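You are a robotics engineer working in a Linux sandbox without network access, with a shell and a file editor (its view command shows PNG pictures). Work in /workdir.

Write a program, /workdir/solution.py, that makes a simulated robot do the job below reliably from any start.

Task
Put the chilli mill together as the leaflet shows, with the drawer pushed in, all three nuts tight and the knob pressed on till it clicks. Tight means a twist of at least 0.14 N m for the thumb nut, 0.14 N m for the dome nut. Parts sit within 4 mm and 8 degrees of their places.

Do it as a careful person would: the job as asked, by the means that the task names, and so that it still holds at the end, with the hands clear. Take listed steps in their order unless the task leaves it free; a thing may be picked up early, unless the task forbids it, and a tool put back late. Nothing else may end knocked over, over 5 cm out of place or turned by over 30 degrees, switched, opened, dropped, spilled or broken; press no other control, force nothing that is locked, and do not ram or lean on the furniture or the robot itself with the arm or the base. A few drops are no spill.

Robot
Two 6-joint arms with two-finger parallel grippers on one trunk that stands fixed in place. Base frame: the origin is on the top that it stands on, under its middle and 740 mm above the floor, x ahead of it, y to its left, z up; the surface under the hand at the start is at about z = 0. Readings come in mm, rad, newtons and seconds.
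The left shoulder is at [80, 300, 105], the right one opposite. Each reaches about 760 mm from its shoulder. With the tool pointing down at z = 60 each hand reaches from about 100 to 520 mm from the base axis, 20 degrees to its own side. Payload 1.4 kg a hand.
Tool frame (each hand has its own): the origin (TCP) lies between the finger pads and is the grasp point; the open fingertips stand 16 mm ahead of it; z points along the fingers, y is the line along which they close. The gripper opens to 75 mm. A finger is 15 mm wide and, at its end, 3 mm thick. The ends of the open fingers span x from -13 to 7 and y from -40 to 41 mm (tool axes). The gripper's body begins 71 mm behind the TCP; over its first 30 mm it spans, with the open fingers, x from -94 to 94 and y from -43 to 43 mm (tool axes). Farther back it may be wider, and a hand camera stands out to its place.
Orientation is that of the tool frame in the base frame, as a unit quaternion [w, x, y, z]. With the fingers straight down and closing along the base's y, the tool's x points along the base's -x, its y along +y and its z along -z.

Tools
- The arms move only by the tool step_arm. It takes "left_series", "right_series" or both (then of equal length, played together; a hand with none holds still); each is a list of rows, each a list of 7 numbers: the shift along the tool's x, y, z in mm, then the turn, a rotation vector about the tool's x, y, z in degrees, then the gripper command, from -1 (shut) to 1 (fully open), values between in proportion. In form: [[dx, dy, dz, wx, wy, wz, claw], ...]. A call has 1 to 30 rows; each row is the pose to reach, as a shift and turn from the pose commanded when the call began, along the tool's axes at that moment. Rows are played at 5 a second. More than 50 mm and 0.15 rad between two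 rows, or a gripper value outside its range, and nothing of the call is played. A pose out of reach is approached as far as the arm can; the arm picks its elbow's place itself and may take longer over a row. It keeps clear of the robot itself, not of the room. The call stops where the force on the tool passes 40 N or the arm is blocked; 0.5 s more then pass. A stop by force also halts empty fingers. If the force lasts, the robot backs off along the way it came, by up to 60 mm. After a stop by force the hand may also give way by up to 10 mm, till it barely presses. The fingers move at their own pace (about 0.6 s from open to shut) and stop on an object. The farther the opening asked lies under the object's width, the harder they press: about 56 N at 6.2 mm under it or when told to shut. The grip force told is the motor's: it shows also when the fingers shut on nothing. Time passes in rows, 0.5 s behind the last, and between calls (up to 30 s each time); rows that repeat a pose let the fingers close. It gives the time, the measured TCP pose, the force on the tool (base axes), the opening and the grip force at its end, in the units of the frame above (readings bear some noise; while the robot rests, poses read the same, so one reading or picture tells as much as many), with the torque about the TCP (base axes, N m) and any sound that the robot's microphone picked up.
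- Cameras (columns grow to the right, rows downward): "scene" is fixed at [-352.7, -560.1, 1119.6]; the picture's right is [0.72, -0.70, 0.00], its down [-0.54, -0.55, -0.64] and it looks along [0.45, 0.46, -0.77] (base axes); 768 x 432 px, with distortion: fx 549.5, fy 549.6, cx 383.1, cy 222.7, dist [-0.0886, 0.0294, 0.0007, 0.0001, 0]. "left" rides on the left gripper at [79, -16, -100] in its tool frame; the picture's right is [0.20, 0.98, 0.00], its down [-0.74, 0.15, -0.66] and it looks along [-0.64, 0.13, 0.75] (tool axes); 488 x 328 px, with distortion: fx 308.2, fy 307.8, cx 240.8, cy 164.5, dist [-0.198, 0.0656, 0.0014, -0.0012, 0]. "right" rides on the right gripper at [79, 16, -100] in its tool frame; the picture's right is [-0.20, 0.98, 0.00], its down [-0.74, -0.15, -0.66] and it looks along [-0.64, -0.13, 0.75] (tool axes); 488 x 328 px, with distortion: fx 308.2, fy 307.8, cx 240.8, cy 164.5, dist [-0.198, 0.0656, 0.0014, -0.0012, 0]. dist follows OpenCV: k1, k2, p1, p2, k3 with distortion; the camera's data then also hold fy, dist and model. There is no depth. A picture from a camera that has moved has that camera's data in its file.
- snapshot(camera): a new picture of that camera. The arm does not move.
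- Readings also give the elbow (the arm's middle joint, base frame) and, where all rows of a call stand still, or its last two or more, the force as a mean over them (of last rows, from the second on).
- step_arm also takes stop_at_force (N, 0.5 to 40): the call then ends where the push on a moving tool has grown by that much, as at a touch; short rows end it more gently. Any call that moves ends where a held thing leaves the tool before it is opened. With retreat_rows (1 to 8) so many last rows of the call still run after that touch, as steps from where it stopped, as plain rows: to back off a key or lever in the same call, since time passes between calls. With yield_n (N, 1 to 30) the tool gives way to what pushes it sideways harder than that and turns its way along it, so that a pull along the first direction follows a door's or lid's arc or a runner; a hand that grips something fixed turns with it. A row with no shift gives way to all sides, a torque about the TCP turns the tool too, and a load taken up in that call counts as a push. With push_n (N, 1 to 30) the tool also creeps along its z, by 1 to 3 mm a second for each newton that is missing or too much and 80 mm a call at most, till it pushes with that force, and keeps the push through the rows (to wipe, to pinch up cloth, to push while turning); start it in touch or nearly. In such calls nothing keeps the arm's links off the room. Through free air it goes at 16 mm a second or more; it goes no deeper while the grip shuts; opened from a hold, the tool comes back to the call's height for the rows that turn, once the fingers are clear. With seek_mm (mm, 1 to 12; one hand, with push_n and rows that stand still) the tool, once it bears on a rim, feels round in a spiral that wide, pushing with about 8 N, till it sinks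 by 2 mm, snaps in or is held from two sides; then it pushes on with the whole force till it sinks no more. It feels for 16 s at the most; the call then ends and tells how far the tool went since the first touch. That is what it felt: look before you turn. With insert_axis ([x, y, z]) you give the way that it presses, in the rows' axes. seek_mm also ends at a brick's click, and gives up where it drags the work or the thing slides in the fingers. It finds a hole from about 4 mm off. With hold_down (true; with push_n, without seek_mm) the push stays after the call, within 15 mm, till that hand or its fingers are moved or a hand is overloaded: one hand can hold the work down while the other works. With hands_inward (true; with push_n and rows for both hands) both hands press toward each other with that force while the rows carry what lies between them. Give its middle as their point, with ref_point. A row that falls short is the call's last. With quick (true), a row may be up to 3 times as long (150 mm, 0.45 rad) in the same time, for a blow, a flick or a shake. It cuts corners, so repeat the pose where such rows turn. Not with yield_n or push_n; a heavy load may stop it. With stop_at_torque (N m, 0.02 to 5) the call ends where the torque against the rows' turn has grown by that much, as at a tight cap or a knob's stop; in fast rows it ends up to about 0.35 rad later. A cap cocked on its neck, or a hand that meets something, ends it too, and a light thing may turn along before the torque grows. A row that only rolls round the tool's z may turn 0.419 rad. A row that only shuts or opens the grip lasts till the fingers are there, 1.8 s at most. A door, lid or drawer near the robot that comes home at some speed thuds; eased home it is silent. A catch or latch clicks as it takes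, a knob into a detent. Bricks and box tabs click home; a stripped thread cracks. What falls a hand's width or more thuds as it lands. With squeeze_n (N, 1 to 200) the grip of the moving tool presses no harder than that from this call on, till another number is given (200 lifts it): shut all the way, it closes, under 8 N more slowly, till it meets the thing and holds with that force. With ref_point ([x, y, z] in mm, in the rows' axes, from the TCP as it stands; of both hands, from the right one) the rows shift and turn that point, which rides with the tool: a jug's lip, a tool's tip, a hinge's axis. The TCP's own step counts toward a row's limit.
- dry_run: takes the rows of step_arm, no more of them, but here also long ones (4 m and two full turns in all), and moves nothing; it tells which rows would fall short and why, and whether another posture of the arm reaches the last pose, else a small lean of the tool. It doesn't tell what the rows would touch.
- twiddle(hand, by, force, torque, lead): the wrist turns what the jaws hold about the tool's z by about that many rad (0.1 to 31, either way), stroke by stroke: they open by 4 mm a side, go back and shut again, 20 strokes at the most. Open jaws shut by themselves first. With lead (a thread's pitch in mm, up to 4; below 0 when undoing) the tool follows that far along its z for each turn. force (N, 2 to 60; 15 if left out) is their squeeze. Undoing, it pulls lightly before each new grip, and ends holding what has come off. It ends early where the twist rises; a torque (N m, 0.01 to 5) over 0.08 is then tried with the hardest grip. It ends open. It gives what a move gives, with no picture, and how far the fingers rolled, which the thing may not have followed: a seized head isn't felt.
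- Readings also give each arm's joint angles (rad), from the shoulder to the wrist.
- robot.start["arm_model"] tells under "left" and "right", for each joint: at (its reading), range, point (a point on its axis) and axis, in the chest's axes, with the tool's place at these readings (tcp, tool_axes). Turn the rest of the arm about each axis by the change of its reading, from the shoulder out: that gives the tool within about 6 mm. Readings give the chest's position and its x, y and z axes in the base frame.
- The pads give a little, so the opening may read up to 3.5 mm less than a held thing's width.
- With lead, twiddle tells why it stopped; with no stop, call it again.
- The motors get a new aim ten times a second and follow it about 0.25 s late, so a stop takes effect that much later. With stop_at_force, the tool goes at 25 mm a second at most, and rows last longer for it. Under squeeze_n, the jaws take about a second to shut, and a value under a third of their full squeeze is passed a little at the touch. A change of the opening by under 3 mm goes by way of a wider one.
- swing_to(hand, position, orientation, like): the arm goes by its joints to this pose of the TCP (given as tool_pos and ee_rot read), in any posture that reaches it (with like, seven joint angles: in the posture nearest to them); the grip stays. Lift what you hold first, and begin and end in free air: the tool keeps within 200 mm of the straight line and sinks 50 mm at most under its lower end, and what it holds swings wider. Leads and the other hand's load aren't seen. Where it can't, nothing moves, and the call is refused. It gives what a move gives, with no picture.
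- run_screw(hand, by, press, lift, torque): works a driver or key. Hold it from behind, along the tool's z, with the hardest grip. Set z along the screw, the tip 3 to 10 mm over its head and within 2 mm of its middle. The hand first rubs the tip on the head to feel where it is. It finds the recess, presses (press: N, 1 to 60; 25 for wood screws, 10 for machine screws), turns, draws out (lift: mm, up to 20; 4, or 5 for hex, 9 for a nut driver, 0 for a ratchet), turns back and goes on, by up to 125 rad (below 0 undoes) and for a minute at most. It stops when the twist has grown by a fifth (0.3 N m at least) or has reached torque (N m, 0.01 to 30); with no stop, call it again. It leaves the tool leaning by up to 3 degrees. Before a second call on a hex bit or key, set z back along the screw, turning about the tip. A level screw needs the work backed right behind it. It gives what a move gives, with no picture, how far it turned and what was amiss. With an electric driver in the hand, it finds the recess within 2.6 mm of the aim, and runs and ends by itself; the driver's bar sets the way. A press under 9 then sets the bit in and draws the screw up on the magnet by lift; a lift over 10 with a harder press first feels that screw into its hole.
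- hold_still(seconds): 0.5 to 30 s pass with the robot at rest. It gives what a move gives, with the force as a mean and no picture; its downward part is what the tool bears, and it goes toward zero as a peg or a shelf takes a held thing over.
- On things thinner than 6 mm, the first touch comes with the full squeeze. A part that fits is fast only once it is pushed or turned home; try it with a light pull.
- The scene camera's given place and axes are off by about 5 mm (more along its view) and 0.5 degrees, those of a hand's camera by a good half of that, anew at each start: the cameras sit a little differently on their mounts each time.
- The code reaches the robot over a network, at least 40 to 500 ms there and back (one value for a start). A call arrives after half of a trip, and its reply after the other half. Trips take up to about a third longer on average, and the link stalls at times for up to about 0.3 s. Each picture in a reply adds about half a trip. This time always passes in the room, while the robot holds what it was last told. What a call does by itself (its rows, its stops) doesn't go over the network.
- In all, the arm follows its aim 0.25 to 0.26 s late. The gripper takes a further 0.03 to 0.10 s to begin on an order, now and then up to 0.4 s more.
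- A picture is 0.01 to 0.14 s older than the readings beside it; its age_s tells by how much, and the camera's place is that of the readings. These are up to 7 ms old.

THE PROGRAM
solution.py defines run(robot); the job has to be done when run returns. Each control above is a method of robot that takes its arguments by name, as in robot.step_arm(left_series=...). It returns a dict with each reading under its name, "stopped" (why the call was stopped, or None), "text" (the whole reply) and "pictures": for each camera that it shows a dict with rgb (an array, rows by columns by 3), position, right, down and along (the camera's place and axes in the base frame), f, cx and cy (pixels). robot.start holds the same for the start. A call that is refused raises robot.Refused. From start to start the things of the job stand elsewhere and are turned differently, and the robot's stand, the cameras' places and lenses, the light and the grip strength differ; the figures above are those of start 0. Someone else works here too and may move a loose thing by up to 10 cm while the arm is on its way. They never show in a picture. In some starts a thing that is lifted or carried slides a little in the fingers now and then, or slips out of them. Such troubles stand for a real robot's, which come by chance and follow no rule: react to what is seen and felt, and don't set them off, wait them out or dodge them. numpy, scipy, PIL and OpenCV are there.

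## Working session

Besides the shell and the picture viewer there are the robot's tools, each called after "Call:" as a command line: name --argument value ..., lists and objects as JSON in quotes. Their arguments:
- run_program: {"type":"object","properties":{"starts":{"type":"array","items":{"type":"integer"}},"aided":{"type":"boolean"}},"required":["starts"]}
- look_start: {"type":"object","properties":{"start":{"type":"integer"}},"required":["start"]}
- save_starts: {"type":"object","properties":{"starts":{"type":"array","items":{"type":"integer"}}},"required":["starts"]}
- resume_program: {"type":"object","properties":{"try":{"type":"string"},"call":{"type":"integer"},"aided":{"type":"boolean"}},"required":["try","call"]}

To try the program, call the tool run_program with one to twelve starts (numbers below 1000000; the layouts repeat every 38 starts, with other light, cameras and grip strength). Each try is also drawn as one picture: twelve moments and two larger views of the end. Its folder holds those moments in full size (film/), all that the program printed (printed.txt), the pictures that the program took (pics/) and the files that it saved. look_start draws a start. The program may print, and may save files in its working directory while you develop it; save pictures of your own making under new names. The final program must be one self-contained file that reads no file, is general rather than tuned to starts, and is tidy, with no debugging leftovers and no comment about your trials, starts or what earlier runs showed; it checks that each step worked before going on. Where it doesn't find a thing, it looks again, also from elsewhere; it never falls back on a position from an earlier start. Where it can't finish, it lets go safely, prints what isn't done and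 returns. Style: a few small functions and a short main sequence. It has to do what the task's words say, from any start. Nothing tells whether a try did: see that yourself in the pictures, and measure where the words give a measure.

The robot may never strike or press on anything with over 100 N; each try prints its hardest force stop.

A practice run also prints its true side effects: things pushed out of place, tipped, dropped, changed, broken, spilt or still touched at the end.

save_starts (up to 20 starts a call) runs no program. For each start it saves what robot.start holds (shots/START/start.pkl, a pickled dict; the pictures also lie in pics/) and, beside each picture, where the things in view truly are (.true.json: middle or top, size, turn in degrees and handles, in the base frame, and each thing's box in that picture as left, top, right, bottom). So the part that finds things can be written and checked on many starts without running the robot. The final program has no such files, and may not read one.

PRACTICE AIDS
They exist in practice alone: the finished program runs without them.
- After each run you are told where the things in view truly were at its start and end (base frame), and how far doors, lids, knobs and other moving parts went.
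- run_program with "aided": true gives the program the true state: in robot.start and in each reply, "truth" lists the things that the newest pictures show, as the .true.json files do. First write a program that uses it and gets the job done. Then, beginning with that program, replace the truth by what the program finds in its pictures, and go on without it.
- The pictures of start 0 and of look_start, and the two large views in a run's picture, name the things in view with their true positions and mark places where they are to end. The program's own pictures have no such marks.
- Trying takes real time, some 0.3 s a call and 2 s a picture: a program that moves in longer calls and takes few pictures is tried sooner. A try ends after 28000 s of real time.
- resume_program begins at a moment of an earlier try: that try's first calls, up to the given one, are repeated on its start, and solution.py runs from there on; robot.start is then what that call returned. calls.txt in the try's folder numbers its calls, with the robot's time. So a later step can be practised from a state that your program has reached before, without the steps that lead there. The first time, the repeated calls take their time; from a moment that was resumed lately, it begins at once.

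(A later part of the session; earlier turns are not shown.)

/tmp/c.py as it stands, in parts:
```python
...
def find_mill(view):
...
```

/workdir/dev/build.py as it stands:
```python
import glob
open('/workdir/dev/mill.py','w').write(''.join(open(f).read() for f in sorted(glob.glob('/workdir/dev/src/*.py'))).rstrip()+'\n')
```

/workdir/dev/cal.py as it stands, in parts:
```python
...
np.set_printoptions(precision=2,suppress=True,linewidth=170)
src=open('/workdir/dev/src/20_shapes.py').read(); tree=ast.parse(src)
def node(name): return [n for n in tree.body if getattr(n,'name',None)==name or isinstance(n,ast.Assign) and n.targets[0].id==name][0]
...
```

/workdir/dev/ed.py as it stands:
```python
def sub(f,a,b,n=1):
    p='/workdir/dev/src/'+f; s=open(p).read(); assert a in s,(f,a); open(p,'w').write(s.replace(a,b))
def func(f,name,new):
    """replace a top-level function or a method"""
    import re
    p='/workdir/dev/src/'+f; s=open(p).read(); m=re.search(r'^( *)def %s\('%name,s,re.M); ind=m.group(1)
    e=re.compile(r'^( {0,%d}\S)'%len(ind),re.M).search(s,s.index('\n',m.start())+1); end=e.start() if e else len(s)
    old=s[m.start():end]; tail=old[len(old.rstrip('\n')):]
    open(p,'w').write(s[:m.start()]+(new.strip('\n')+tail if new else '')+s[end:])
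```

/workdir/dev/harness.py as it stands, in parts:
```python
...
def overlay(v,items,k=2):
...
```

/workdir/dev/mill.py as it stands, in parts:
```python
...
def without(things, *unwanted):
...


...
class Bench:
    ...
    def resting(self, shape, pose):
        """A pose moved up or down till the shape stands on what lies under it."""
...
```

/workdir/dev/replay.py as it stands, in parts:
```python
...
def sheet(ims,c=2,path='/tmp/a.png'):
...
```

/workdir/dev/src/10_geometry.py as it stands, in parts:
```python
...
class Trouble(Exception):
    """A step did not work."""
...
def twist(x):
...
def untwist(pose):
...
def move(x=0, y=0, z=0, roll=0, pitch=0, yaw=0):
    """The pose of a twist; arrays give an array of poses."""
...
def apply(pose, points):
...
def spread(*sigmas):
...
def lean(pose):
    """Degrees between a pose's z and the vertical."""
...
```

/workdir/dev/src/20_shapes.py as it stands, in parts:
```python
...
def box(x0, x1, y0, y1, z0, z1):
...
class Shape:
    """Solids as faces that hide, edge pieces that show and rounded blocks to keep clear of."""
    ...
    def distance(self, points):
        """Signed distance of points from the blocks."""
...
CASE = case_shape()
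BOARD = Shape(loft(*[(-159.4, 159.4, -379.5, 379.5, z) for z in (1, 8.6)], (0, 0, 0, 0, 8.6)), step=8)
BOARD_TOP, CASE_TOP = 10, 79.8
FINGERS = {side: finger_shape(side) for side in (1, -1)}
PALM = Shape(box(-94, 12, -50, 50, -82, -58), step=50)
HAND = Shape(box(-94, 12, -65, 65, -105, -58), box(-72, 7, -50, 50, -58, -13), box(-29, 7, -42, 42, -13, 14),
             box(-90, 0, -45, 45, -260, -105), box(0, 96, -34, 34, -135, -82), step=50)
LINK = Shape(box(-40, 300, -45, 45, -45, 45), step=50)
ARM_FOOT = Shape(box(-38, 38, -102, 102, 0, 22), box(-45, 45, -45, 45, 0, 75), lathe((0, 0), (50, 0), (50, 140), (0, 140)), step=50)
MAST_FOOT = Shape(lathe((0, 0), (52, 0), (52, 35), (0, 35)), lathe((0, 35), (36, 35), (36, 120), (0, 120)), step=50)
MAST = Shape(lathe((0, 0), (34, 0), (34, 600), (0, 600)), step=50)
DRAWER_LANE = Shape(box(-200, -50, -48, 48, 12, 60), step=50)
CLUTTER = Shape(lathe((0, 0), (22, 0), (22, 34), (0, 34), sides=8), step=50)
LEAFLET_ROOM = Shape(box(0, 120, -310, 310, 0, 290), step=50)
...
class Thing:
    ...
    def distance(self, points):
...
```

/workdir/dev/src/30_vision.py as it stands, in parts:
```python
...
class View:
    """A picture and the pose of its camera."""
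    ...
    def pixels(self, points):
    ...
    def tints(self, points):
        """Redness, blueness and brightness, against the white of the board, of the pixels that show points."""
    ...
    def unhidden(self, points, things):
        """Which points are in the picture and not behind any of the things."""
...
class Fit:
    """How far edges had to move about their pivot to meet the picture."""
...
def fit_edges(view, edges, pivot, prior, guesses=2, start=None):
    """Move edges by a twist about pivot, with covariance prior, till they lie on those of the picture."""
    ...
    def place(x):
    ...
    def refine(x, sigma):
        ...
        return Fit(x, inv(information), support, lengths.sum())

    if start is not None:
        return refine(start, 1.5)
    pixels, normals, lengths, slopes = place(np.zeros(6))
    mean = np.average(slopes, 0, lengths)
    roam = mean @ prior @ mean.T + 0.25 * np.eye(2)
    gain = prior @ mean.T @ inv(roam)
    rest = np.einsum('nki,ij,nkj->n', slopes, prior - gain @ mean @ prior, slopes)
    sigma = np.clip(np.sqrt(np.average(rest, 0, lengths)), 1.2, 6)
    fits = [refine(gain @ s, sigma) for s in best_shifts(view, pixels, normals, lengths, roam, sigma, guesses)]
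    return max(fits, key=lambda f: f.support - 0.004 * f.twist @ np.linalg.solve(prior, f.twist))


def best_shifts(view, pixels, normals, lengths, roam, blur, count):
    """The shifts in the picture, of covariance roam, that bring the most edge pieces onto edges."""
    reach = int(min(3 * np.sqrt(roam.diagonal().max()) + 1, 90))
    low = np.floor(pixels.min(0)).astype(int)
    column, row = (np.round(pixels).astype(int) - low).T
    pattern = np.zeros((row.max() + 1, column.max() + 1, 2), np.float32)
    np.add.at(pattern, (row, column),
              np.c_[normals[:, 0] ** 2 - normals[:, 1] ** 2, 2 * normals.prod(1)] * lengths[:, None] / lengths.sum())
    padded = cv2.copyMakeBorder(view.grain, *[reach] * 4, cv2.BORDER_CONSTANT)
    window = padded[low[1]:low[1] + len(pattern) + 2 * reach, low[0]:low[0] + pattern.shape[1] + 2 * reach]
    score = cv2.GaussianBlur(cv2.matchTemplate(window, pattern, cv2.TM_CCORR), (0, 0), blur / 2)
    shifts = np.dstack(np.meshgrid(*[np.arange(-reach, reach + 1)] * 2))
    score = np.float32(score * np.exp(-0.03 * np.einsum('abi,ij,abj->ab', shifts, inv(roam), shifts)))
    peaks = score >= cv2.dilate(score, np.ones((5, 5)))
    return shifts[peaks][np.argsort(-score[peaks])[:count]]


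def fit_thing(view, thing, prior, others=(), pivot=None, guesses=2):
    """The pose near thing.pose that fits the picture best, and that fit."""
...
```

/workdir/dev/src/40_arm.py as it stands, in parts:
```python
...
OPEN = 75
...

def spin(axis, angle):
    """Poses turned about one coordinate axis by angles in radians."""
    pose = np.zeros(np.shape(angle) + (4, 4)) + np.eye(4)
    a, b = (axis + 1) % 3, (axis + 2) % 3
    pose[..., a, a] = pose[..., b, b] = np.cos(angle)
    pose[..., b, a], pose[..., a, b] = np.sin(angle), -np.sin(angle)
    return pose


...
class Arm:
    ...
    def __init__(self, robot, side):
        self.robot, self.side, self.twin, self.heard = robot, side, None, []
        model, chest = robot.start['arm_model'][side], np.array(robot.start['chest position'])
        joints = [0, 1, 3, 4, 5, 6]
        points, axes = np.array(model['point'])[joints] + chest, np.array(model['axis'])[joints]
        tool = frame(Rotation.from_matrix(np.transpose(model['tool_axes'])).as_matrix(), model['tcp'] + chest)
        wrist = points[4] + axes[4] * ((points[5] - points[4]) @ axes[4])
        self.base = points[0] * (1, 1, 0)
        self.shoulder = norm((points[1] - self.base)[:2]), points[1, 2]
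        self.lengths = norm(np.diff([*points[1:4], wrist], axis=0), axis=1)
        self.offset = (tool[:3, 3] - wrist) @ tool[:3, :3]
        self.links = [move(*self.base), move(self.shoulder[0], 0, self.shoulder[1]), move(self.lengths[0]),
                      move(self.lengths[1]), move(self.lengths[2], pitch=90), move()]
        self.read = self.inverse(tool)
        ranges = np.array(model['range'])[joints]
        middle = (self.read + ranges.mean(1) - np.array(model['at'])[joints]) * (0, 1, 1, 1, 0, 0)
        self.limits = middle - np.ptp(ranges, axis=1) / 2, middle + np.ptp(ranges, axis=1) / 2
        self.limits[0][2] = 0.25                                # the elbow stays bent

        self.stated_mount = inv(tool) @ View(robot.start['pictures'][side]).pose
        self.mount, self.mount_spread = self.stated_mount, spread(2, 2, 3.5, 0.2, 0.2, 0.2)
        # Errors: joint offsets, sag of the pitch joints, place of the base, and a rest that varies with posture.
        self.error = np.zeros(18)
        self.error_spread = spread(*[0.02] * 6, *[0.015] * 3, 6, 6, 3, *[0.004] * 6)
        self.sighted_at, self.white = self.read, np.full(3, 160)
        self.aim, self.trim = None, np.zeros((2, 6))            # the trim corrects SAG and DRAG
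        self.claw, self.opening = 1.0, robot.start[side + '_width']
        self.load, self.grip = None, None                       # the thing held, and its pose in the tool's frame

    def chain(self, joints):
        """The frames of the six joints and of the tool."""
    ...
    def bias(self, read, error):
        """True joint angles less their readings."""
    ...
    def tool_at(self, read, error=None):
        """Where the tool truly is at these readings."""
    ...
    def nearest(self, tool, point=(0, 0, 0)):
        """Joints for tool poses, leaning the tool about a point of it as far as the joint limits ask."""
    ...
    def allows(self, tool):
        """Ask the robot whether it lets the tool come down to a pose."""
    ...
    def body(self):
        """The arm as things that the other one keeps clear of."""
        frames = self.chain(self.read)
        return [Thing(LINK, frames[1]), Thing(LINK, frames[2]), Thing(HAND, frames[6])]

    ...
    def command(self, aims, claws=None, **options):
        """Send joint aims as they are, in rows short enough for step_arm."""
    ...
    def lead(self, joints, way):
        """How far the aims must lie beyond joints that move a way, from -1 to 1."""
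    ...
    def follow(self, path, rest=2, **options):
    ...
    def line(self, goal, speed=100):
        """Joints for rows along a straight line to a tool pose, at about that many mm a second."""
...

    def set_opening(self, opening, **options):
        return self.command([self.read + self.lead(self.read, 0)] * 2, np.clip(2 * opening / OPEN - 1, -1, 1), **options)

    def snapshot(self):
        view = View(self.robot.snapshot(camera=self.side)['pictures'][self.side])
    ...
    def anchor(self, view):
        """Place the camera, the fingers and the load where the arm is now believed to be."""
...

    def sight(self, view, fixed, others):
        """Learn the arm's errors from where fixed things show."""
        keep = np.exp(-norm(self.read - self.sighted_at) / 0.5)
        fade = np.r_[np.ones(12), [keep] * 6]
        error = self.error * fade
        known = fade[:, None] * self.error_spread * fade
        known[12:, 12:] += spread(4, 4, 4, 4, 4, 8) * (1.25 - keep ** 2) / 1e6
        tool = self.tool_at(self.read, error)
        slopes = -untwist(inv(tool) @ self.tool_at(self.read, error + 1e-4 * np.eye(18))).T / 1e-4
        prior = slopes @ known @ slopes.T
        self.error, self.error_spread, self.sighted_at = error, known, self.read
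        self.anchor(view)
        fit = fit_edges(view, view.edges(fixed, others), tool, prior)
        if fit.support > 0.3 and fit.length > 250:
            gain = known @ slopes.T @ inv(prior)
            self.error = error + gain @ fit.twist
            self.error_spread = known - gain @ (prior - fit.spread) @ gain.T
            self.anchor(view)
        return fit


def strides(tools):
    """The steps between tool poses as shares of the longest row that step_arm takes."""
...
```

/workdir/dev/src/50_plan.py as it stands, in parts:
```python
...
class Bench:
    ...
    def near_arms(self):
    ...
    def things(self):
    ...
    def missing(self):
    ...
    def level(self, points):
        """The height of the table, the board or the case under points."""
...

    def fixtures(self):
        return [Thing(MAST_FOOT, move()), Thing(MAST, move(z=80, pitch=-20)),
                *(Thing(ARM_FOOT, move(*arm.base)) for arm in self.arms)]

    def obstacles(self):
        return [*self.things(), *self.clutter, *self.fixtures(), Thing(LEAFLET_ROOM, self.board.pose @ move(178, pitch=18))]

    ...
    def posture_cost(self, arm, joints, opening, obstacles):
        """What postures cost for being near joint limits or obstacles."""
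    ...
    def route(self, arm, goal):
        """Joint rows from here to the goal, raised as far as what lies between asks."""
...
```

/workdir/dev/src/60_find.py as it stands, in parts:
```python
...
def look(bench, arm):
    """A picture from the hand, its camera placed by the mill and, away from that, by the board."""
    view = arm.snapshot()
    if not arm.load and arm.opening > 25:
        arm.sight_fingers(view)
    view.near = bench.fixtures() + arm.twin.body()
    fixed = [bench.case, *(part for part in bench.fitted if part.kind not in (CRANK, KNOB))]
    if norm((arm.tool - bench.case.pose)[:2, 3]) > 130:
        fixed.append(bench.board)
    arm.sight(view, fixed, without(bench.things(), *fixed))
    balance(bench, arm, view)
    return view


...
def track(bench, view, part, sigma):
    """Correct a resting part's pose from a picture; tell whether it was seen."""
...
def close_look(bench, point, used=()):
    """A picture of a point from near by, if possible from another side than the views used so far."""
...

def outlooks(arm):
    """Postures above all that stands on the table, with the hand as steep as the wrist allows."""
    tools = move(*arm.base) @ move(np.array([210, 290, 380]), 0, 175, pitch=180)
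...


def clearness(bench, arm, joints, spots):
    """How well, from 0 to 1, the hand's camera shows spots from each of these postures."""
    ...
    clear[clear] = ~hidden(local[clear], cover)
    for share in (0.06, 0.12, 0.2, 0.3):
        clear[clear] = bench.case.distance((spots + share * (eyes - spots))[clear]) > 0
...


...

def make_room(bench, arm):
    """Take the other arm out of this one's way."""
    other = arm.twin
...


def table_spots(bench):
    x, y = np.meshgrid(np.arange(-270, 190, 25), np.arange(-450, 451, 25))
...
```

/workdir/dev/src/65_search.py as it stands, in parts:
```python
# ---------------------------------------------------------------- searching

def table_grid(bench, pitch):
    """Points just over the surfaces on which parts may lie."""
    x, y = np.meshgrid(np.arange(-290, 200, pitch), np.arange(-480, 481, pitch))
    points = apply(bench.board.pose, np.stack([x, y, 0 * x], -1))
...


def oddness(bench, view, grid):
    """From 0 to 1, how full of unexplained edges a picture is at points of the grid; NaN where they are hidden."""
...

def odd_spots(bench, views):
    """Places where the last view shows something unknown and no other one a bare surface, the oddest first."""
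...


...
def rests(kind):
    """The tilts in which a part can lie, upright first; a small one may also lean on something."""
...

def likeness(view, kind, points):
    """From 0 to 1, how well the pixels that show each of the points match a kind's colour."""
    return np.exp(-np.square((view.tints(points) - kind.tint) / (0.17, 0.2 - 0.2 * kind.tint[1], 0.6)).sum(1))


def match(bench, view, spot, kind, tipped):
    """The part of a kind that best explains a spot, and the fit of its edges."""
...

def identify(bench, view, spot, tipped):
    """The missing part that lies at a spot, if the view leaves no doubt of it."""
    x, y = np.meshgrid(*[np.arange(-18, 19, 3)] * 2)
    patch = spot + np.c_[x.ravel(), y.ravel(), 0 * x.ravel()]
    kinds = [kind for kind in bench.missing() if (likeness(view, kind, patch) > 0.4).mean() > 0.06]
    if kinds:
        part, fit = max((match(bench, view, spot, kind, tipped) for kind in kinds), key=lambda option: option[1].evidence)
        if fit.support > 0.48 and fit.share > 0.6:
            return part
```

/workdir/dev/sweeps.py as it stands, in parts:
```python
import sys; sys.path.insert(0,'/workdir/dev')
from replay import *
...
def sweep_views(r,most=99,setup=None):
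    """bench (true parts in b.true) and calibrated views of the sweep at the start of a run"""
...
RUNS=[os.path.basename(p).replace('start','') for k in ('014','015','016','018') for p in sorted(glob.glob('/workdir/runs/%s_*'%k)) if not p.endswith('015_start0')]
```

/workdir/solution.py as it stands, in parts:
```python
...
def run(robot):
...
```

View /tmp/a.png

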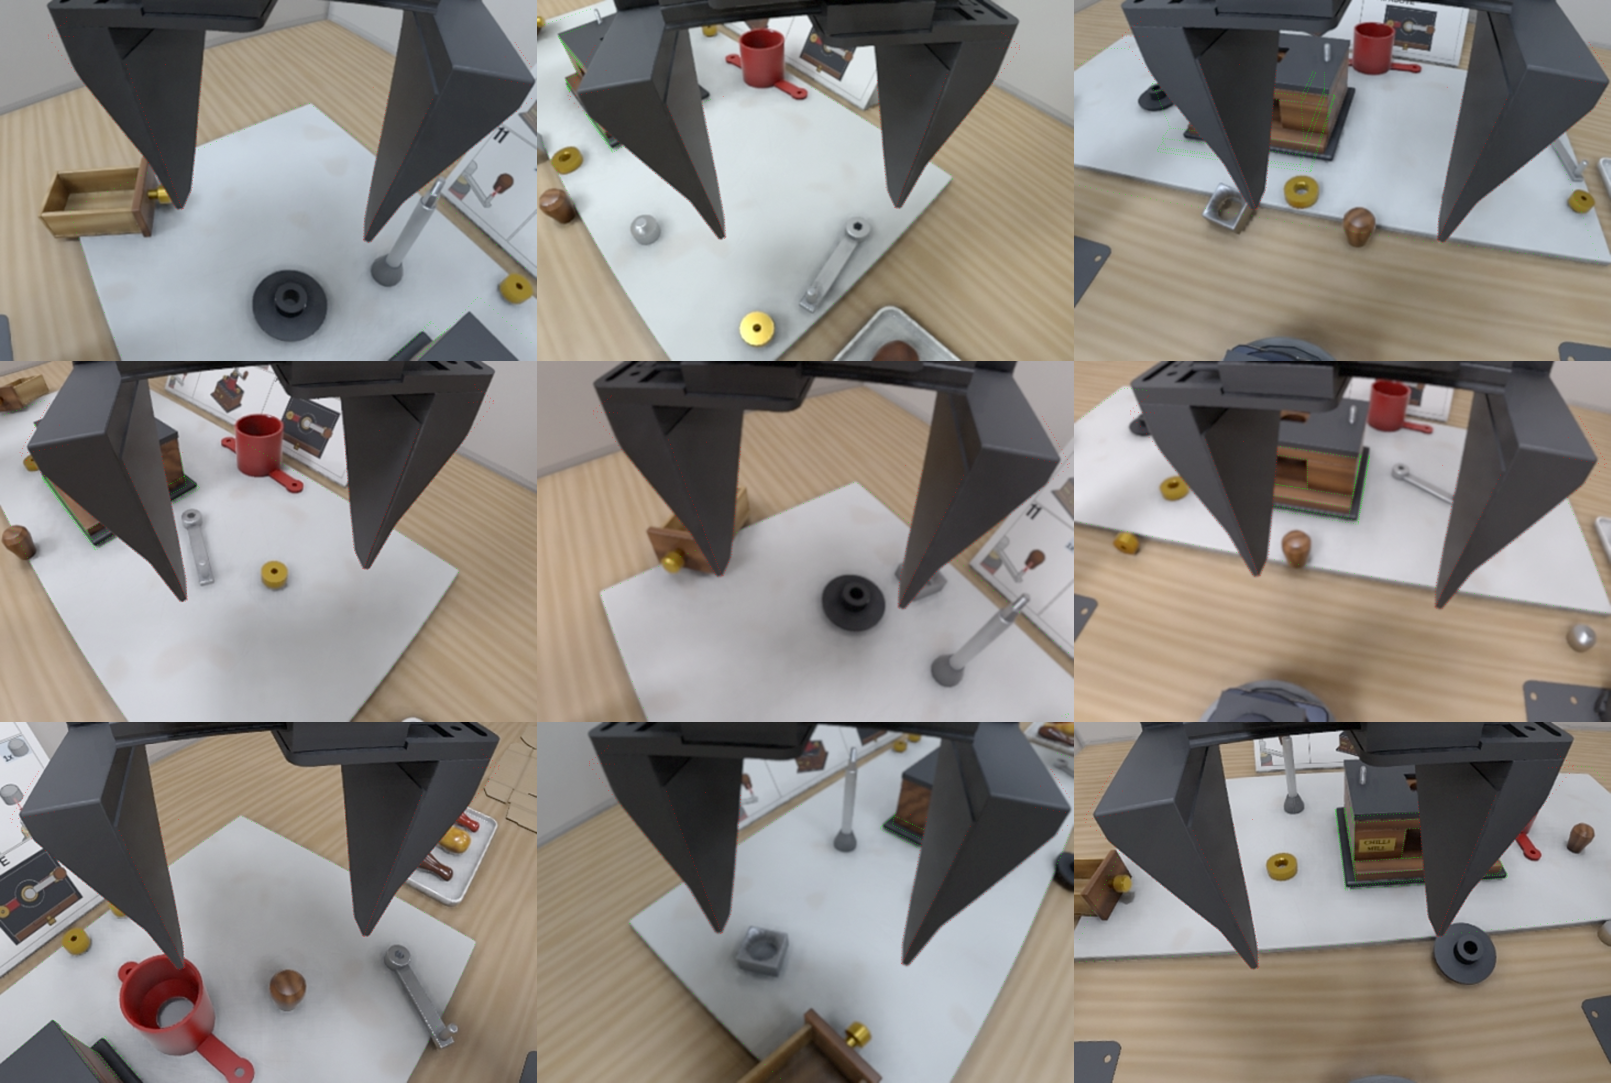

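```bash
cd /workdir/dev; export OPENBLAS_NUM_THREADS=1; cat > /tmp/e.py <<'E'
import sys; sys.path.insert(0,'/workdir/dev')
from ed import *
sub('30_vision.py','''    rest = np.einsum('nki,ij,nkj->n', slopes, prior - gain @ mean @ prior, slopes)
    sigma = np.clip(np.sqrt(np.average(rest, 0, lengths)), 1.2, 6)
    fits = [refine(gain @ s, sigma) for s in best_shifts(view, pixels, normals, lengths, roam, sigma, guesses)]
''','''    # What no shift in the picture accounts for; its chief mode is tried both ways if it is large.
    rest = np.linalg.cholesky(prior - gain @ mean @ prior)
    powers, modes = np.linalg.eigh(np.einsum('nki,nkj,n->ij', slopes @ rest, slopes @ rest, lengths / lengths.sum()))
    sigma, fits = np.clip(np.sqrt(powers.sum()), 1.2, 6), []
    for x in np.outer((0, 1.3, -1.3)[:3 if powers[-1] > 20 and guesses > 1 else 1], rest @ modes[:, -1]):
        fits += [refine(x + gain @ s, sigma) for s in best_shifts(view, *place(x)[:3], roam, sigma, guesses)]
''')
sub('30_vision.py','''    low = np.floor(pixels.min(0)).astype(int)''','''    pixels = pixels.clip(0, view.size - 1)
    low = np.floor(pixels.min(0)).astype(int)''')
sub('40_arm.py','''        # Errors: joint offsets, sag of the pitch joints, place of the base, and a rest that varies with posture.
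        self.error = np.zeros(18)
        self.error_spread = spread(*[0.02] * 6, *[0.015] * 3, 6, 6, 3, *[0.004] * 6)
''','''        self.error, self.error_spread = np.zeros(18), ERRORS
''')
sub('40_arm.py','''

def spin(axis''','''# Errors of the readings: joint offsets, sag of the pitch joints, place of the base, and a rest that varies with posture.
ERRORS = spread(*[0.025] * 6, *[0.015] * 3, 11, 11, 3, *[0.004] * 6)


def spin(axis''')
func('40_arm.py','sight','''
    def sight(self, view, fixed, others):
        """Learn the arm's errors from where fixed things show; doubt what was learnt before if they fit badly."""
        keep = np.exp(-norm(self.read - self.sighted_at) / 0.5)
        fade = np.r_[np.ones(12), [keep] * 6]
        self.error, self.error_spread = self.error * fade, fade[:, None] * self.error_spread * fade
        self.error_spread[12:, 12:] += spread(4, 4, 4, 4, 4, 8) * (1.25 - keep ** 2) / 1e6
        self.sighted_at = self.read
        self.anchor(view)
        error, tool, edges, best = self.error, self.tool, view.edges(fixed, others), Fit(np.zeros(6), None, 0.3)
        slopes = -untwist(inv(tool) @ self.tool_at(self.read, error + 1e-4 * np.eye(18))).T / 1e-4
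        for known, handicap in ((self.error_spread, 0), (self.error_spread + ERRORS / 2, 0.1)):
            prior = slopes @ known @ slopes.T
            fit = fit_edges(view, edges, tool, prior)
            if fit.support - handicap > best.support and fit.length > 250 + 4000 * handicap:
                best, gain = fit, known @ slopes.T @ inv(prior)
                self.error, self.error_spread = error + gain @ fit.twist, known - gain @ (prior - 2 * fit.spread) @ gain.T
            if best.support > 0.47 or fit.length < 650:
                break
        self.anchor(view)
        return best
''')
sub('40_arm.py',"(prior - 2 * fit.spread)","(prior - fit.spread)")
sub('40_arm.py','''        return [Thing(LINK, frames[1]), Thing(LINK, frames[2]), Thing(HAND, frames[6])]''','''        return [Thing(shape, move(*self.error[9:12]) @ frames[k]) for shape, k in ((LINK, 1), (LINK, 2), (HAND, 6))]''')
sub('40_arm.py',"        frames = self.chain(self.read)\n        return [Thing(shape","        frames = self.chain(self.read + self.bias(self.read, self.error))\n        return [Thing(shape")
func('50_plan.py','fixtures','''
    def fixtures(self):
        trunk = move(*np.mean([arm.error[9:11] for arm in self.arms], 0))
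        return [Thing(MAST_FOOT, trunk), Thing(MAST, trunk @ move(z=80, pitch=-20)),
                *(Thing(ARM_FOOT, trunk @ move(*arm.base)) for arm in self.arms)]
''')
sub('60_find.py',"bench.fixtures() + arm.twin.body()","bench.fixtures() + arm.twin.body() + arm.body()[:1]")
s=open('src/60_find.py').read()
i=s.index('def outlooks'); j=s.index('def make_room'); k=s.index('def table_spots')
open('src/60_find.py','w').write(s[:i]+s[j:k])
t=open('src/65_search.py').read()
head='# ---------------------------------------------------------------- searching\n\n'
t=head+'''def find_mill(bench):
    """Place the case and its board by the scene camera, with the arms swung aside if they hide it."""
    def fit_at(pivot):
        for play in (45, 6):
            edges = view.edges([Thing(CASE, pivot), Thing(BOARD, pivot @ BOARD_UNDER_CASE)])
            fit = fit_edges(view, edges, pivot, spread(play, play, 0.1, 0.02, 0.02, 1.5), guesses=1 + play // 40)
            pivot = pivot @ twist(fit.twist)
        return pivot, fit

    for swivel in (0, -0.6, 0.6, 1.2, -1.2):
        for arm in bench.arms:
            arm.follow(arm.line(move(z=max(200 - arm.tool[2, 3], 0)) @ arm.tool, 150))
            arm.follow(np.r_[swivel * np.sign(arm.base[1]), arm.read[1:]])
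        view = View(bench.robot.snapshot(camera='scene')['pictures']['scene'])
        view.near = bench.fixtures() + [thing for arm in bench.arms for thing in arm.body()]
        pose, fit = max((fit_at(move(x, y, BOARD_TOP)) for x in (240, 380) for y in range(-600, 601, 100)),
                        key=lambda option: option[1].evidence)
        if fit.support > 0.5 and fit.length > 700:
            bench.case, bench.board = Thing(CASE, pose), Thing(BOARD, pose @ BOARD_UNDER_CASE)
            return
    raise Trouble('the mill is not found')


'''+s[i:j]+t[len(head):]
open('src/65_search.py','w').write(t)
sub('20_shapes.py','BOARD_TOP, CASE_TOP = 10, 79.8\n','BOARD_TOP, CASE_TOP = 10, 79.8\nBOARD_UNDER_CASE = move(19.5, 0, -BOARD_TOP)\n')
sub('20_shapes.py','CLUTTER =','UNSEEN = Shape(box(-160, 160, -380, 380, 0, 140), step=50)\nCLUTTER =')
func('65_search.py','outlooks','''
def outlooks(bench, arm, reaches):
    """Postures above all that may stand on the board, with the hand as steep as the wrist allows."""
    wrists = [(0, 0)] + [(s * yaw, s * roll) for s in (1, -1) for yaw in (0, -0.45) for roll in (0.7, 1.3, 1.85)]
    joints = np.array([straight + (swivel, 0, 0, 0, *wrist) for swivel in np.arange(-1.75, 1.8, 0.35) for wrist in wrists
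                       for straight in arm.nearest(move(*arm.base) @ move(np.array(reaches), 0, 180, pitch=180))])
    return joints[bench.posture_cost(arm, joints, OPEN, bench.obstacles() + [Thing(UNSEEN, bench.board.pose)]) < 5]
''')
func('65_search.py','sweep','''
def sweep(bench, reaches):
    """Pictures from one outlook after another, each chosen to show the most of what is still unseen."""
    spots = table_grid(bench, 25).reshape(-1, 3)
    on_case = spots[:, 2] > CASE_TOP
    want = 1 / (1 + np.maximum(bench.board.distance(spots), 0) / 100)
    want += sum(8 * np.exp(-norm((spots - part.middle)[:, :2], axis=1) / 70) for part in bench.lost)
    want *= np.min([thing.distance(spots) for thing in bench.fixtures()], 0) > 0
    want /= want.sum()
    options = [(arm, outlooks(bench, arm, reaches)) for arm in bench.near_arms()]
    options = [(arm, *option) for arm, joints in options for option in zip(joints, clearness(bench, arm, joints, spots))]

    def gain(arm, joints, shows):
        worth = shows @ want * (1 if arm.error.any() else 0.3) + 0.5 * shows[on_case].mean() * (not arm.error.any())
        return worth / (1 + 0.25 * abs(joints - arm.read).max())

    while options:
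        gains = [gain(*option) for option in options]
        if max(gains) < 0.008:
            return
        arm, joints, shows = options.pop(np.argmax(gains))
        with suppress(Trouble):
            make_room(bench, arm)
            arm.set_opening(OPEN)
            arm.follow(bench.route(arm, joints), rest=1)
            want *= 1 - 0.9 * shows
            yield look(bench, arm)
''')
sub('65_search.py','np.arange(-290, 200, pitch)','np.arange(-290, 182, pitch)')
func('65_search.py','odd_spots','')
func('65_search.py','identify','''
def identify(bench, view, spot, tipped):
    """The missing part that best explains a spot, and how sure that is."""
    x, y = np.meshgrid(*[np.arange(-18, 19, 3)] * 2)
    patch = spot + np.c_[x.ravel(), y.ravel(), 0 * x.ravel()]
    options = [match(bench, view, spot, kind, tipped) for kind in bench.missing() if (likeness(view, kind, patch) > 0.4).mean() > 0.06]
    part, fit = max(options, key=lambda option: option[1].evidence, default=(None, None))
    if not part or any(other.distance(apply(part.pose, part.shape.points)).min() < -8 and other.distance(part.middle) < 4
                       for other in bench.things()):
        return None, 0
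    return part, fit.support * min(1, 0.4 + 0.8 * fit.share)


def recognise(bench, view, bare, close_to=None):
    """Add the missing parts that a picture shows, and mark in bare where it shows none. Give the odd spots that are left."""
    grid, left = table_grid(bench, 4), []
    for part in bench.loose:
        if view.unhidden(apply(part.pose, part.shape.points[::5]), view.cover + [bench.case]).mean() > 0.7:
            track(bench, view, part, 4)
    while True:
        odd = oddness(bench, view, grid)
        bare |= odd < 0.02
        odd = np.nan_to_num(odd) * ~bare
        peaks = (odd > 0.1) & (odd >= maximum_filter(odd, 13))
        for spot in grid[peaks][np.argsort(-odd[peaks])]:
            if all(norm(spot - other) > 20 for other in left):
                close = close_to is not None and norm(spot - close_to) < 60
                part, sureness = identify(bench, view, spot, close)
                if sureness > (0.46 if close else 0.55):
                    bench.loose.append(part)
                    break
                left.append(spot)
        else:
            return left


def search(bench, done):
    """Look for the missing parts till done: where they were lost, all over the table, then closely at what is doubtful."""
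    def examine(point, looks):
        used = []
        with suppress(Trouble):
            while len(used) < looks and not done():
                used.append(close_look(bench, point, used))
                recognise(bench, used[-1], bare, point)

    for reaches in ((210, 290, 380), (250, 330, 420)):
        bare, doubts = np.zeros(table_grid(bench, 4).shape[:2], bool), []
        for part in bench.lost:
            examine(part.middle * (1, 1, 0) + (0, 0, bench.level(part.middle) + 9), 1)
        for view in sweep(bench, reaches) if not done() else ():
            doubts += [(view, spot) for spot in recognise(bench, view, bare)]
            if done():
                break
        doubts = [(view, spot) for view, spot in doubts if not bare.ravel()[norm(table_grid(bench, 4) - spot, axis=2).argmin()]
                  and all(part.distance(spot) > 12 for part in bench.things())]
        seen = []
        for _, spot in sorted(doubts, key=lambda doubt: -identify(bench, *doubt, True)[1]) if not done() else ():
            if len(seen) < 8 and all(norm(spot - other) > 45 for other in seen) and all(part.distance(spot) > 12 for part in bench.loose):
                seen.append(spot)
                examine(spot, 2 if len(seen) < 4 else 1)
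        bench.lost = [part for part in bench.lost if part.kind in bench.missing()]
        if done():
            return [spot for _, spot in doubts]
    return []


def survey(bench):
    """Find the mill, its parts, and what else stands beside the board."""
    find_mill(bench)
    for spot in search(bench, lambda: not bench.missing()):
        if bench.board.distance(spot) > 25 and all(part.distance(spot) > 50 for part in bench.loose):
            bench.clutter.append(Thing(CLUTTER, move(*spot[:2])))


def locate(bench, kind):
    """The loose parts of a kind, looked for anew if none is known."""
    def known():
        return [part for part in bench.loose if part.kind is kind]

    if not known():
        search(bench, known)
    if not known():
        raise Trouble('the %s is not found' % kind.name)
    return known()
''')
sub('65_search.py','''    for share in (0.06, 0.12, 0.2, 0.3):''','''    for share in (0.06, 0.12, 0.2, 0.3):''')
sub('40_arm.py','''    def set_opening(self, opening, **options):
        return self.command([self.read + self.lead(self.read, 0)] * 2, np.clip(2 * opening / OPEN - 1, -1, 1), **options)''','''    def set_opening(self, opening, **options):
        claw = np.clip(2 * opening / OPEN - 1, -1, 1)
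        if claw != self.claw or options:
            self.command([self.read + self.lead(self.read, 0)] * 2, claw, **options)''')
E
python /tmp/e.py; python build.py; cat > /tmp/t.py <<'E'
import sys; sys.path.insert(0,'/workdir/dev')
from sweeps import *
import time
M=[]; _m=mill.identify; IM=[]
def identify(*a):
    r=_m(*a); M.append(r); return r
mill.identify=identify
def crop(v,p,txt):
    im=H.overlay(v,[(v.pixels(v.edges([p])[:,0]),1)])[::-1,::-1]; c=(v.pixels(p.middle)[0]*2).astype(int)
    im=cv2.copyMakeBorder(im,*[300]*4,0)[c[1]+160:c[1]+440,c[0]+160:c[0]+440][::-1,::-1].copy(); cv2.putText(im,txt,(2,12),0,.4,(0,255,255)); IM.append(im)
for r in sys.argv[1:]:
    b,views=sweep_views(r,8); t0=time.process_time(); out=[]; bare=np.zeros(table_grid(b,4).shape[:2],bool); doubts=[]; false=[0]
    for i,v in enumerate(views):
        M.clear(); n=len(b.loose); doubts+=[(v,s) for s in recognise(b,v,bare)]
        for p,s in M:
            if not p: continue
            d=min([norm(q.middle-p.middle) for q in b.true if q.kind is p.kind]+[999])
            if d>25: false.append(s)
            if p in b.loose and d>7: out.append('%s(v%d s%d d%.0f l%.0f)'%(p.kind.name.split()[0],i,100*s,d,lean(p.pose))); crop(v,p,r+out[-1])
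        if not b.missing(): break
    print(r,'%.0fs'%(time.process_time()-t0),i+1,'views',len(doubts),'doubts; false %.2f'%max(false),*out,'MISSING',[k.name for k in b.missing()],'sight',[int(100*v.fit.support) for v in views],flush=True)
if IM: sheet(IM,5,'/tmp/a%s.png'%os.environ.get('O',''))
E
O=1 python /tmp/t.py 018_26 014_24 014_17 014_12 014_14 014_16 > /tmp/o1 & O=2 python /tmp/t.py 014_18 014_23 014_28 014_5 015_8 015_2 > /tmp/o2; wait; cat /tmp/o1 /tmp/o2
```

```text
018_26 84s 6 views 33 doubts; false 0.48 spacer(v1 s60 d13 l2) MISSING ['hopper', 'crank', 'dome nut'] sight [80, 66, 72, 70, 86, 67]
014_24 73s 8 views 39 doubts; false 0.49 MISSING ['hopper', 'thumb nut'] sight [51, 68, 67, 83, 88, 66, 66, 30]
014_17 37s 8 views 29 doubts; false 0.36 MISSING ['hopper', 'knob'] sight [74, 68, 66, 92, 72, 70, 87, 73]
014_12 37s 8 views 20 doubts; false 0.46 MISSING ['hopper'] sight [70, 69, 61, 74, 67, 77, 84, 65]
014_14 24s 8 views 25 doubts; false 0.45 MISSING ['hopper'] sight [75, 70, 66, 71, 67, 79, 60, 69]
014_16 54s 8 views 28 doubts; false 0.50 MISSING ['hopper'] sight [71, 70, 49, 75, 78, 66, 87, 74]
014_18 47s 8 views 37 doubts; false 0.46 MISSING ['hopper', 'lid', 'spacer ring'] sight [73, 57, 57, 72, 69, 80, 84, 67]
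014_23 45s 8 views 22 doubts; false 0.50 MISSING ['hopper', 'crank'] sight [56, 64, 55, 82, 78, 68, 80, 30]
014_28 56s 8 views 30 doubts; false 0.47 MISSING ['hopper'] sight [62, 68, 56, 85, 71, 77, 81, 81]
014_5 22s 8 views 19 doubts; false 0.42 MISSING ['thumb nut', 'spacer ring'] sight [75, 73, 56, 80, 80, 85, 81, 80]
015_8 45s 6 views 34 doubts; false 0.60 dome(v0 s60 d492 l3) MISSING ['hopper'] sight [53, 70, 65, 75, 74, 70]
015_2 49s 6 views 29 doubts; false 0.42 thumb(v4 s61 d10 l2) MISSING ['burr ring', 'hopper', 'spacer ring'] sight [68, 67, 65, 70, 74, 73]
```

```bash
cd /workdir/dev; export OPENBLAS_NUM_THREADS=1; cat > /tmp/t3.py <<'E'
import sys; sys.path.insert(0,'/workdir/dev')
from sweeps import *
import collections,cProfile,pstats
T=collections.defaultdict(list)
for r in RUNS[::3]:
    b,views=sweep_views(r,6)
    for v in views:
        for t in b.true:
            if lean(t.pose)>1: continue
            pose,f=fit_thing(v,t,spread(3,3,1,.5,.5,2),[b.case,*b.true])
            pts=apply(pose,t.shape.points[::3]); seen=v.unhidden(pts,[b.case,*v.cover,*v.near,*without(b.true,t)])
            if seen.mean()<.7 or norm(t.middle-v.pose[:3,3])>520: continue
            T[t.kind.name].append((likeness(v,t.kind,pts[seen]).mean(),f.support))
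for k,v in T.items():
    v=np.array(v); print('%-12s'%k,len(v),*[np.percentile(v[:,i],[0,10,50,90,100]) for i in range(2)])
b,views=sweep_views('018_26',2); bare=np.zeros(table_grid(b,4).shape[:2],bool)
cProfile.run('[recognise(b,v,bare) for v in views]','/tmp/prof'); pstats.Stats('/tmp/prof').sort_stats('cumtime').print_stats(22)
E
python /tmp/t3.py | cut -c1-150
```

```text
hopper       18 [0.09 0.11 0.19 0.31 0.35] [0.61 0.62 0.64 0.66 0.67]
thumb nut    30 [0.03 0.23 0.48 0.53 0.59] [0.57 0.58 0.69 0.77 0.82]
dome nut     14 [0.58 0.59 0.77 0.89 0.9 ] [0.28 0.58 0.68 0.83 0.84]
drawer       17 [0.27 0.29 0.38 0.45 0.51] [0.58 0.6  0.63 0.67 0.71]
spacer ring  16 [0.28 0.31 0.42 0.46 0.5 ] [0.6  0.63 0.72 0.75 0.85]
burr ring    13 [0.39 0.49 0.64 0.78 0.8 ] [0.49 0.54 0.61 0.68 0.71]
spindle      16 [0.73 0.74 0.81 0.85 0.86] [0.53 0.56 0.63 0.66 0.8 ]
lid          16 [0.46 0.49 0.57 0.64 0.67] [0.38 0.62 0.68 0.7  0.71]
crank        14 [0.52 0.66 0.81 0.86 0.87] [0.39 0.44 0.56 0.71 0.73]
knob         15 [0.33 0.35 0.49 0.56 0.56] [0.52 0.57 0.68 0.69 0.73]
Mon Dec 21 21:02:11 2026    /tmp/prof

         8676808 function calls in 53.373 seconds

   Ordered by: cumulative time
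   List reduced from 272 to 22 due to restriction <22>

   ncalls  tottime  percall  cumtime  percall filename:lineno(function)
        1    0.000    0.000   53.376   53.376 {built-in method builtins.exec}
        1    0.000    0.000   53.376   53.376 <string>:1(<module>)
        2    0.002    0.001   53.376   26.688 /workdir/dev/mill.py:1185(recognise)
       22    0.003    0.000   52.056    2.366 /workdir/dev/mill.py:1173(identify)
       95    0.082    0.001   51.966    0.547 /workdir/dev/mill.py:1150(match)
     1390    0.015    0.000   44.523    0.032 /workdir/dev/harness.py:49(fit_edges)
     1390    0.214    0.000   44.508    0.032 /workdir/dev/mill.py:375(fit_edges)
     1714    1.028    0.001   36.760    0.021 /workdir/dev/mill.py:388(refine)
    13217    5.888    0.000   24.471    0.002 /workdir/dev/mill.py:323(nearest_edges)
      258    0.002    0.000   19.285    0.075 /workdir/dev/harness.py:83(fit_thing)
      258    0.016    0.000   19.283    0.075 /workdir/dev/mill.py:433(fit_thing)
    13224    0.439    0.000   12.936    0.001 {built-in method builtins.sum}
    52868    2.463    0.000   12.497    0.000 /workdir/dev/mill.py:328(<genexpr>)
    41807    0.376    0.000   10.129    0.000 /workdir/dev/mill.py:296(sample)
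    41807    9.754    0.000    9.754    0.000 {remap}
    17259    1.129    0.000    9.732    0.001 /workdir/dev/mill.py:382(place)
     1197    0.333    0.000    5.640    0.005 /workdir/dev/mill.py:415(best_shifts)
     1397    0.112    0.000    5.588    0.004 /workdir/dev/mill.py:350(edges)
   160458    5.296    0.000    5.296    0.000 {method 'reduce' of 'numpy.ufunc' objects}
    42317    3.525    0.000    5.171    0.000 /workdir/dev/mill.py:281(project)
     1707    0.331    0.000    4.910    0.003 /workdir/dev/mill.py:337(unhidden)
     1197    3.494    0.003    3.494    0.003 {matchTemplate}
```

```bash
cd /workdir/dev; export OPENBLAS_NUM_THREADS=1; cat > /tmp/e.py <<'E'
import sys; sys.path.insert(0,'/workdir/dev')
from ed import *
func('65_search.py','likeness','''
def likeness(view, kind, points):
    """From 0 to 1, how well the pixels that show each of the points match a kind's colour."""
    play = (0.12, 0.18, 0.6) + abs(np.array(kind.tint)) * (0.3, 0.25, 0.1)
    return np.exp(-np.square((view.tints(points) - kind.tint) / play).sum(1))
''')
func('65_search.py','guesses_at','') if 0 else None
func('65_search.py','match','''
def rough_fits(bench, view, spot, kind, tipped):
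    """A quick fit near a spot for each way in which a part may lie."""
    shape, ray, play = kind.shape, view.pose[:3, 3] - spot, 0.45 * kind.shape.radius
    for tilt in rests(kind)[:None if tipped else 1]:
        for yaw in np.arange(0, 360 / (kind.symmetry if abs(tilt[2, 2]) > 0.999 else 1), 18 if shape.radius > 40 else 30):
            part = Thing(shape, bench.resting(shape, move(*spot, yaw=yaw) @ tilt @ move(*-shape.middle)), kind)
            part.pose = move(*ray[:2] * (part.middle - spot)[2] / ray[2]) @ part.pose
            pivot, edges = move(*part.middle), view.edges([part])
            stride = len(edges) // 70 + 1
            fit = fit_edges(view, edges[::stride] * [[1], [stride]], pivot, spread(play, play, 2, 4, 4, 7), guesses=1)
            part.pose = bench.resting(shape, pivot @ twist(fit.twist) @ inv(pivot) @ part.pose)
            yield part, fit


def match(bench, view, spot, kind, tipped):
    """The part of a kind that best explains a spot by its edges and its colour, with its fit."""
    options = sorted(rough_fits(bench, view, spot, kind, tipped), key=lambda option: -option[1].evidence)[:3 + 2 * tipped]
    for index, (part, fit) in enumerate(options):
        if fit.support > 0.24:
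            part.pose, fit = fit_thing(view, part, spread(4, 4, 3, 5, 5, 5), bench.things(), guesses=1)
        points = apply(part.pose, kind.shape.points[::3])
        seen = view.unhidden(points, bench.things() + view.cover + view.near)
        fit.support *= min(1, 0.5 + 1.7 * likeness(view, kind, points[seen]).mean()) if seen.any() else 0
        fit.support -= 0.03 * (lean(part.pose) > 20)
        fit.share = seen.mean()
        options[index] = part, fit
    return max(options, key=lambda option: option[1].evidence)
''')
sub('65_search.py','''    if not part or any(other.distance(apply(part.pose, part.shape.points)).min() < -8 and other.distance(part.middle) < 4
                       for other in bench.things()):''','''    if not part or any(other.distance(part.middle) < 6 for other in bench.loose):''')
E
python /tmp/e.py; python build.py; sed -i "s/        if not b.missing(): break/        for p,s in M:\n            if p and p not in b.loose and min([norm(q.middle-p.middle) for q in b.true if q.kind is p.kind]+[999])<15: near[p.kind.name]=max(near.get(p.kind.name,0),round(s,2))\n        if not b.missing(): break/; s/false=\[0\]/false=[0]; near={}/; s/\[k.name for k in b.missing()\]/[(k.name,near.get(k.name)) for k in b.missing()]/; s/,'sight',.*,flush/,flush/" /tmp/t.py;  O=1 python /tmp/t.py 018_26 014_24 014_17 014_12 014_14 014_16 016_10 016_3 018_19 > /tmp/o1 & O=2 python /tmp/t.py 014_18 014_23 014_28 014_5 015_8 015_2 016_33 015_11 018_21 > /tmp/o2; wait; cat /tmp/o1 /tmp/o2 | sed 's/np.float64//g'; python -c "
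import cv2,numpy as np
cv2.imwrite('/tmp/a.png',np.vstack([cv2.imread('/tmp/a%d.png'%i) for i in (1,2)]))"
```

```text
018_26 34s 6 views 24 doubts; false 0.48 spacer(v1 s61 d13 l1) MISSING [('crank', (0.54)), ('dome nut', None)]
014_24 36s 8 views 38 doubts; false 0.51 MISSING [('hopper', (0.54)), ('thumb nut', (0.39))]
014_17 14s 8 views 20 doubts; false 0.36 MISSING [('knob', (0.48))]
014_12 18s 8 views 12 doubts; false 0.46 MISSING []
014_14 12s 5 views 9 doubts; false 0.42 MISSING []
014_16 18s 6 views 16 doubts; false 0.53 drawer(v2 s56 d10 l1) MISSING []
016_10 11s 6 views 12 doubts; false 0.43 hopper(v1 s69 d8 l1) MISSING [('burr ring', (0.53))]
016_3 24s 6 views 22 doubts; false 0.41 MISSING [('burr ring', (0.53))]
018_19 16s 5 views 13 doubts; false 0.60 dome(v0 s60 d413 l2) MISSING []
014_18 20s 8 views 27 doubts; false 0.46 MISSING [('lid', (0.48)), ('spacer ring', (0.53))]
014_23 21s 8 views 17 doubts; false 0.47 MISSING [('crank', (0.53))]
014_28 22s 5 views 15 doubts; false 0.46 MISSING []
014_5 12s 8 views 17 doubts; false 0.42 MISSING [('thumb nut', None), ('spacer ring', (0.53))]
015_8 18s 5 views 21 doubts; false 0.60 dome(v0 s59 d492 l2) MISSING []
015_2 19s 6 views 22 doubts; false 0.48 thumb(v4 s61 d10 l2) MISSING [('burr ring', (0.53)), ('spacer ring', (0.37))]
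016_33 23s 6 views 19 doubts; false 0.45 lid(v1 s64 d11 l4) spacer(v1 s75 d7 l6) spindle(v1 s68 d8 l3) MISSING [('thumb nut', None)]
015_11 16s 6 views 17 doubts; false 0.41 dome(v1 s67 d7 l1) MISSING [('thumb nut', (0.32))]
018_21 25s 6 views 21 doubts; false 0.48 MISSING [('thumb nut', None)]
```

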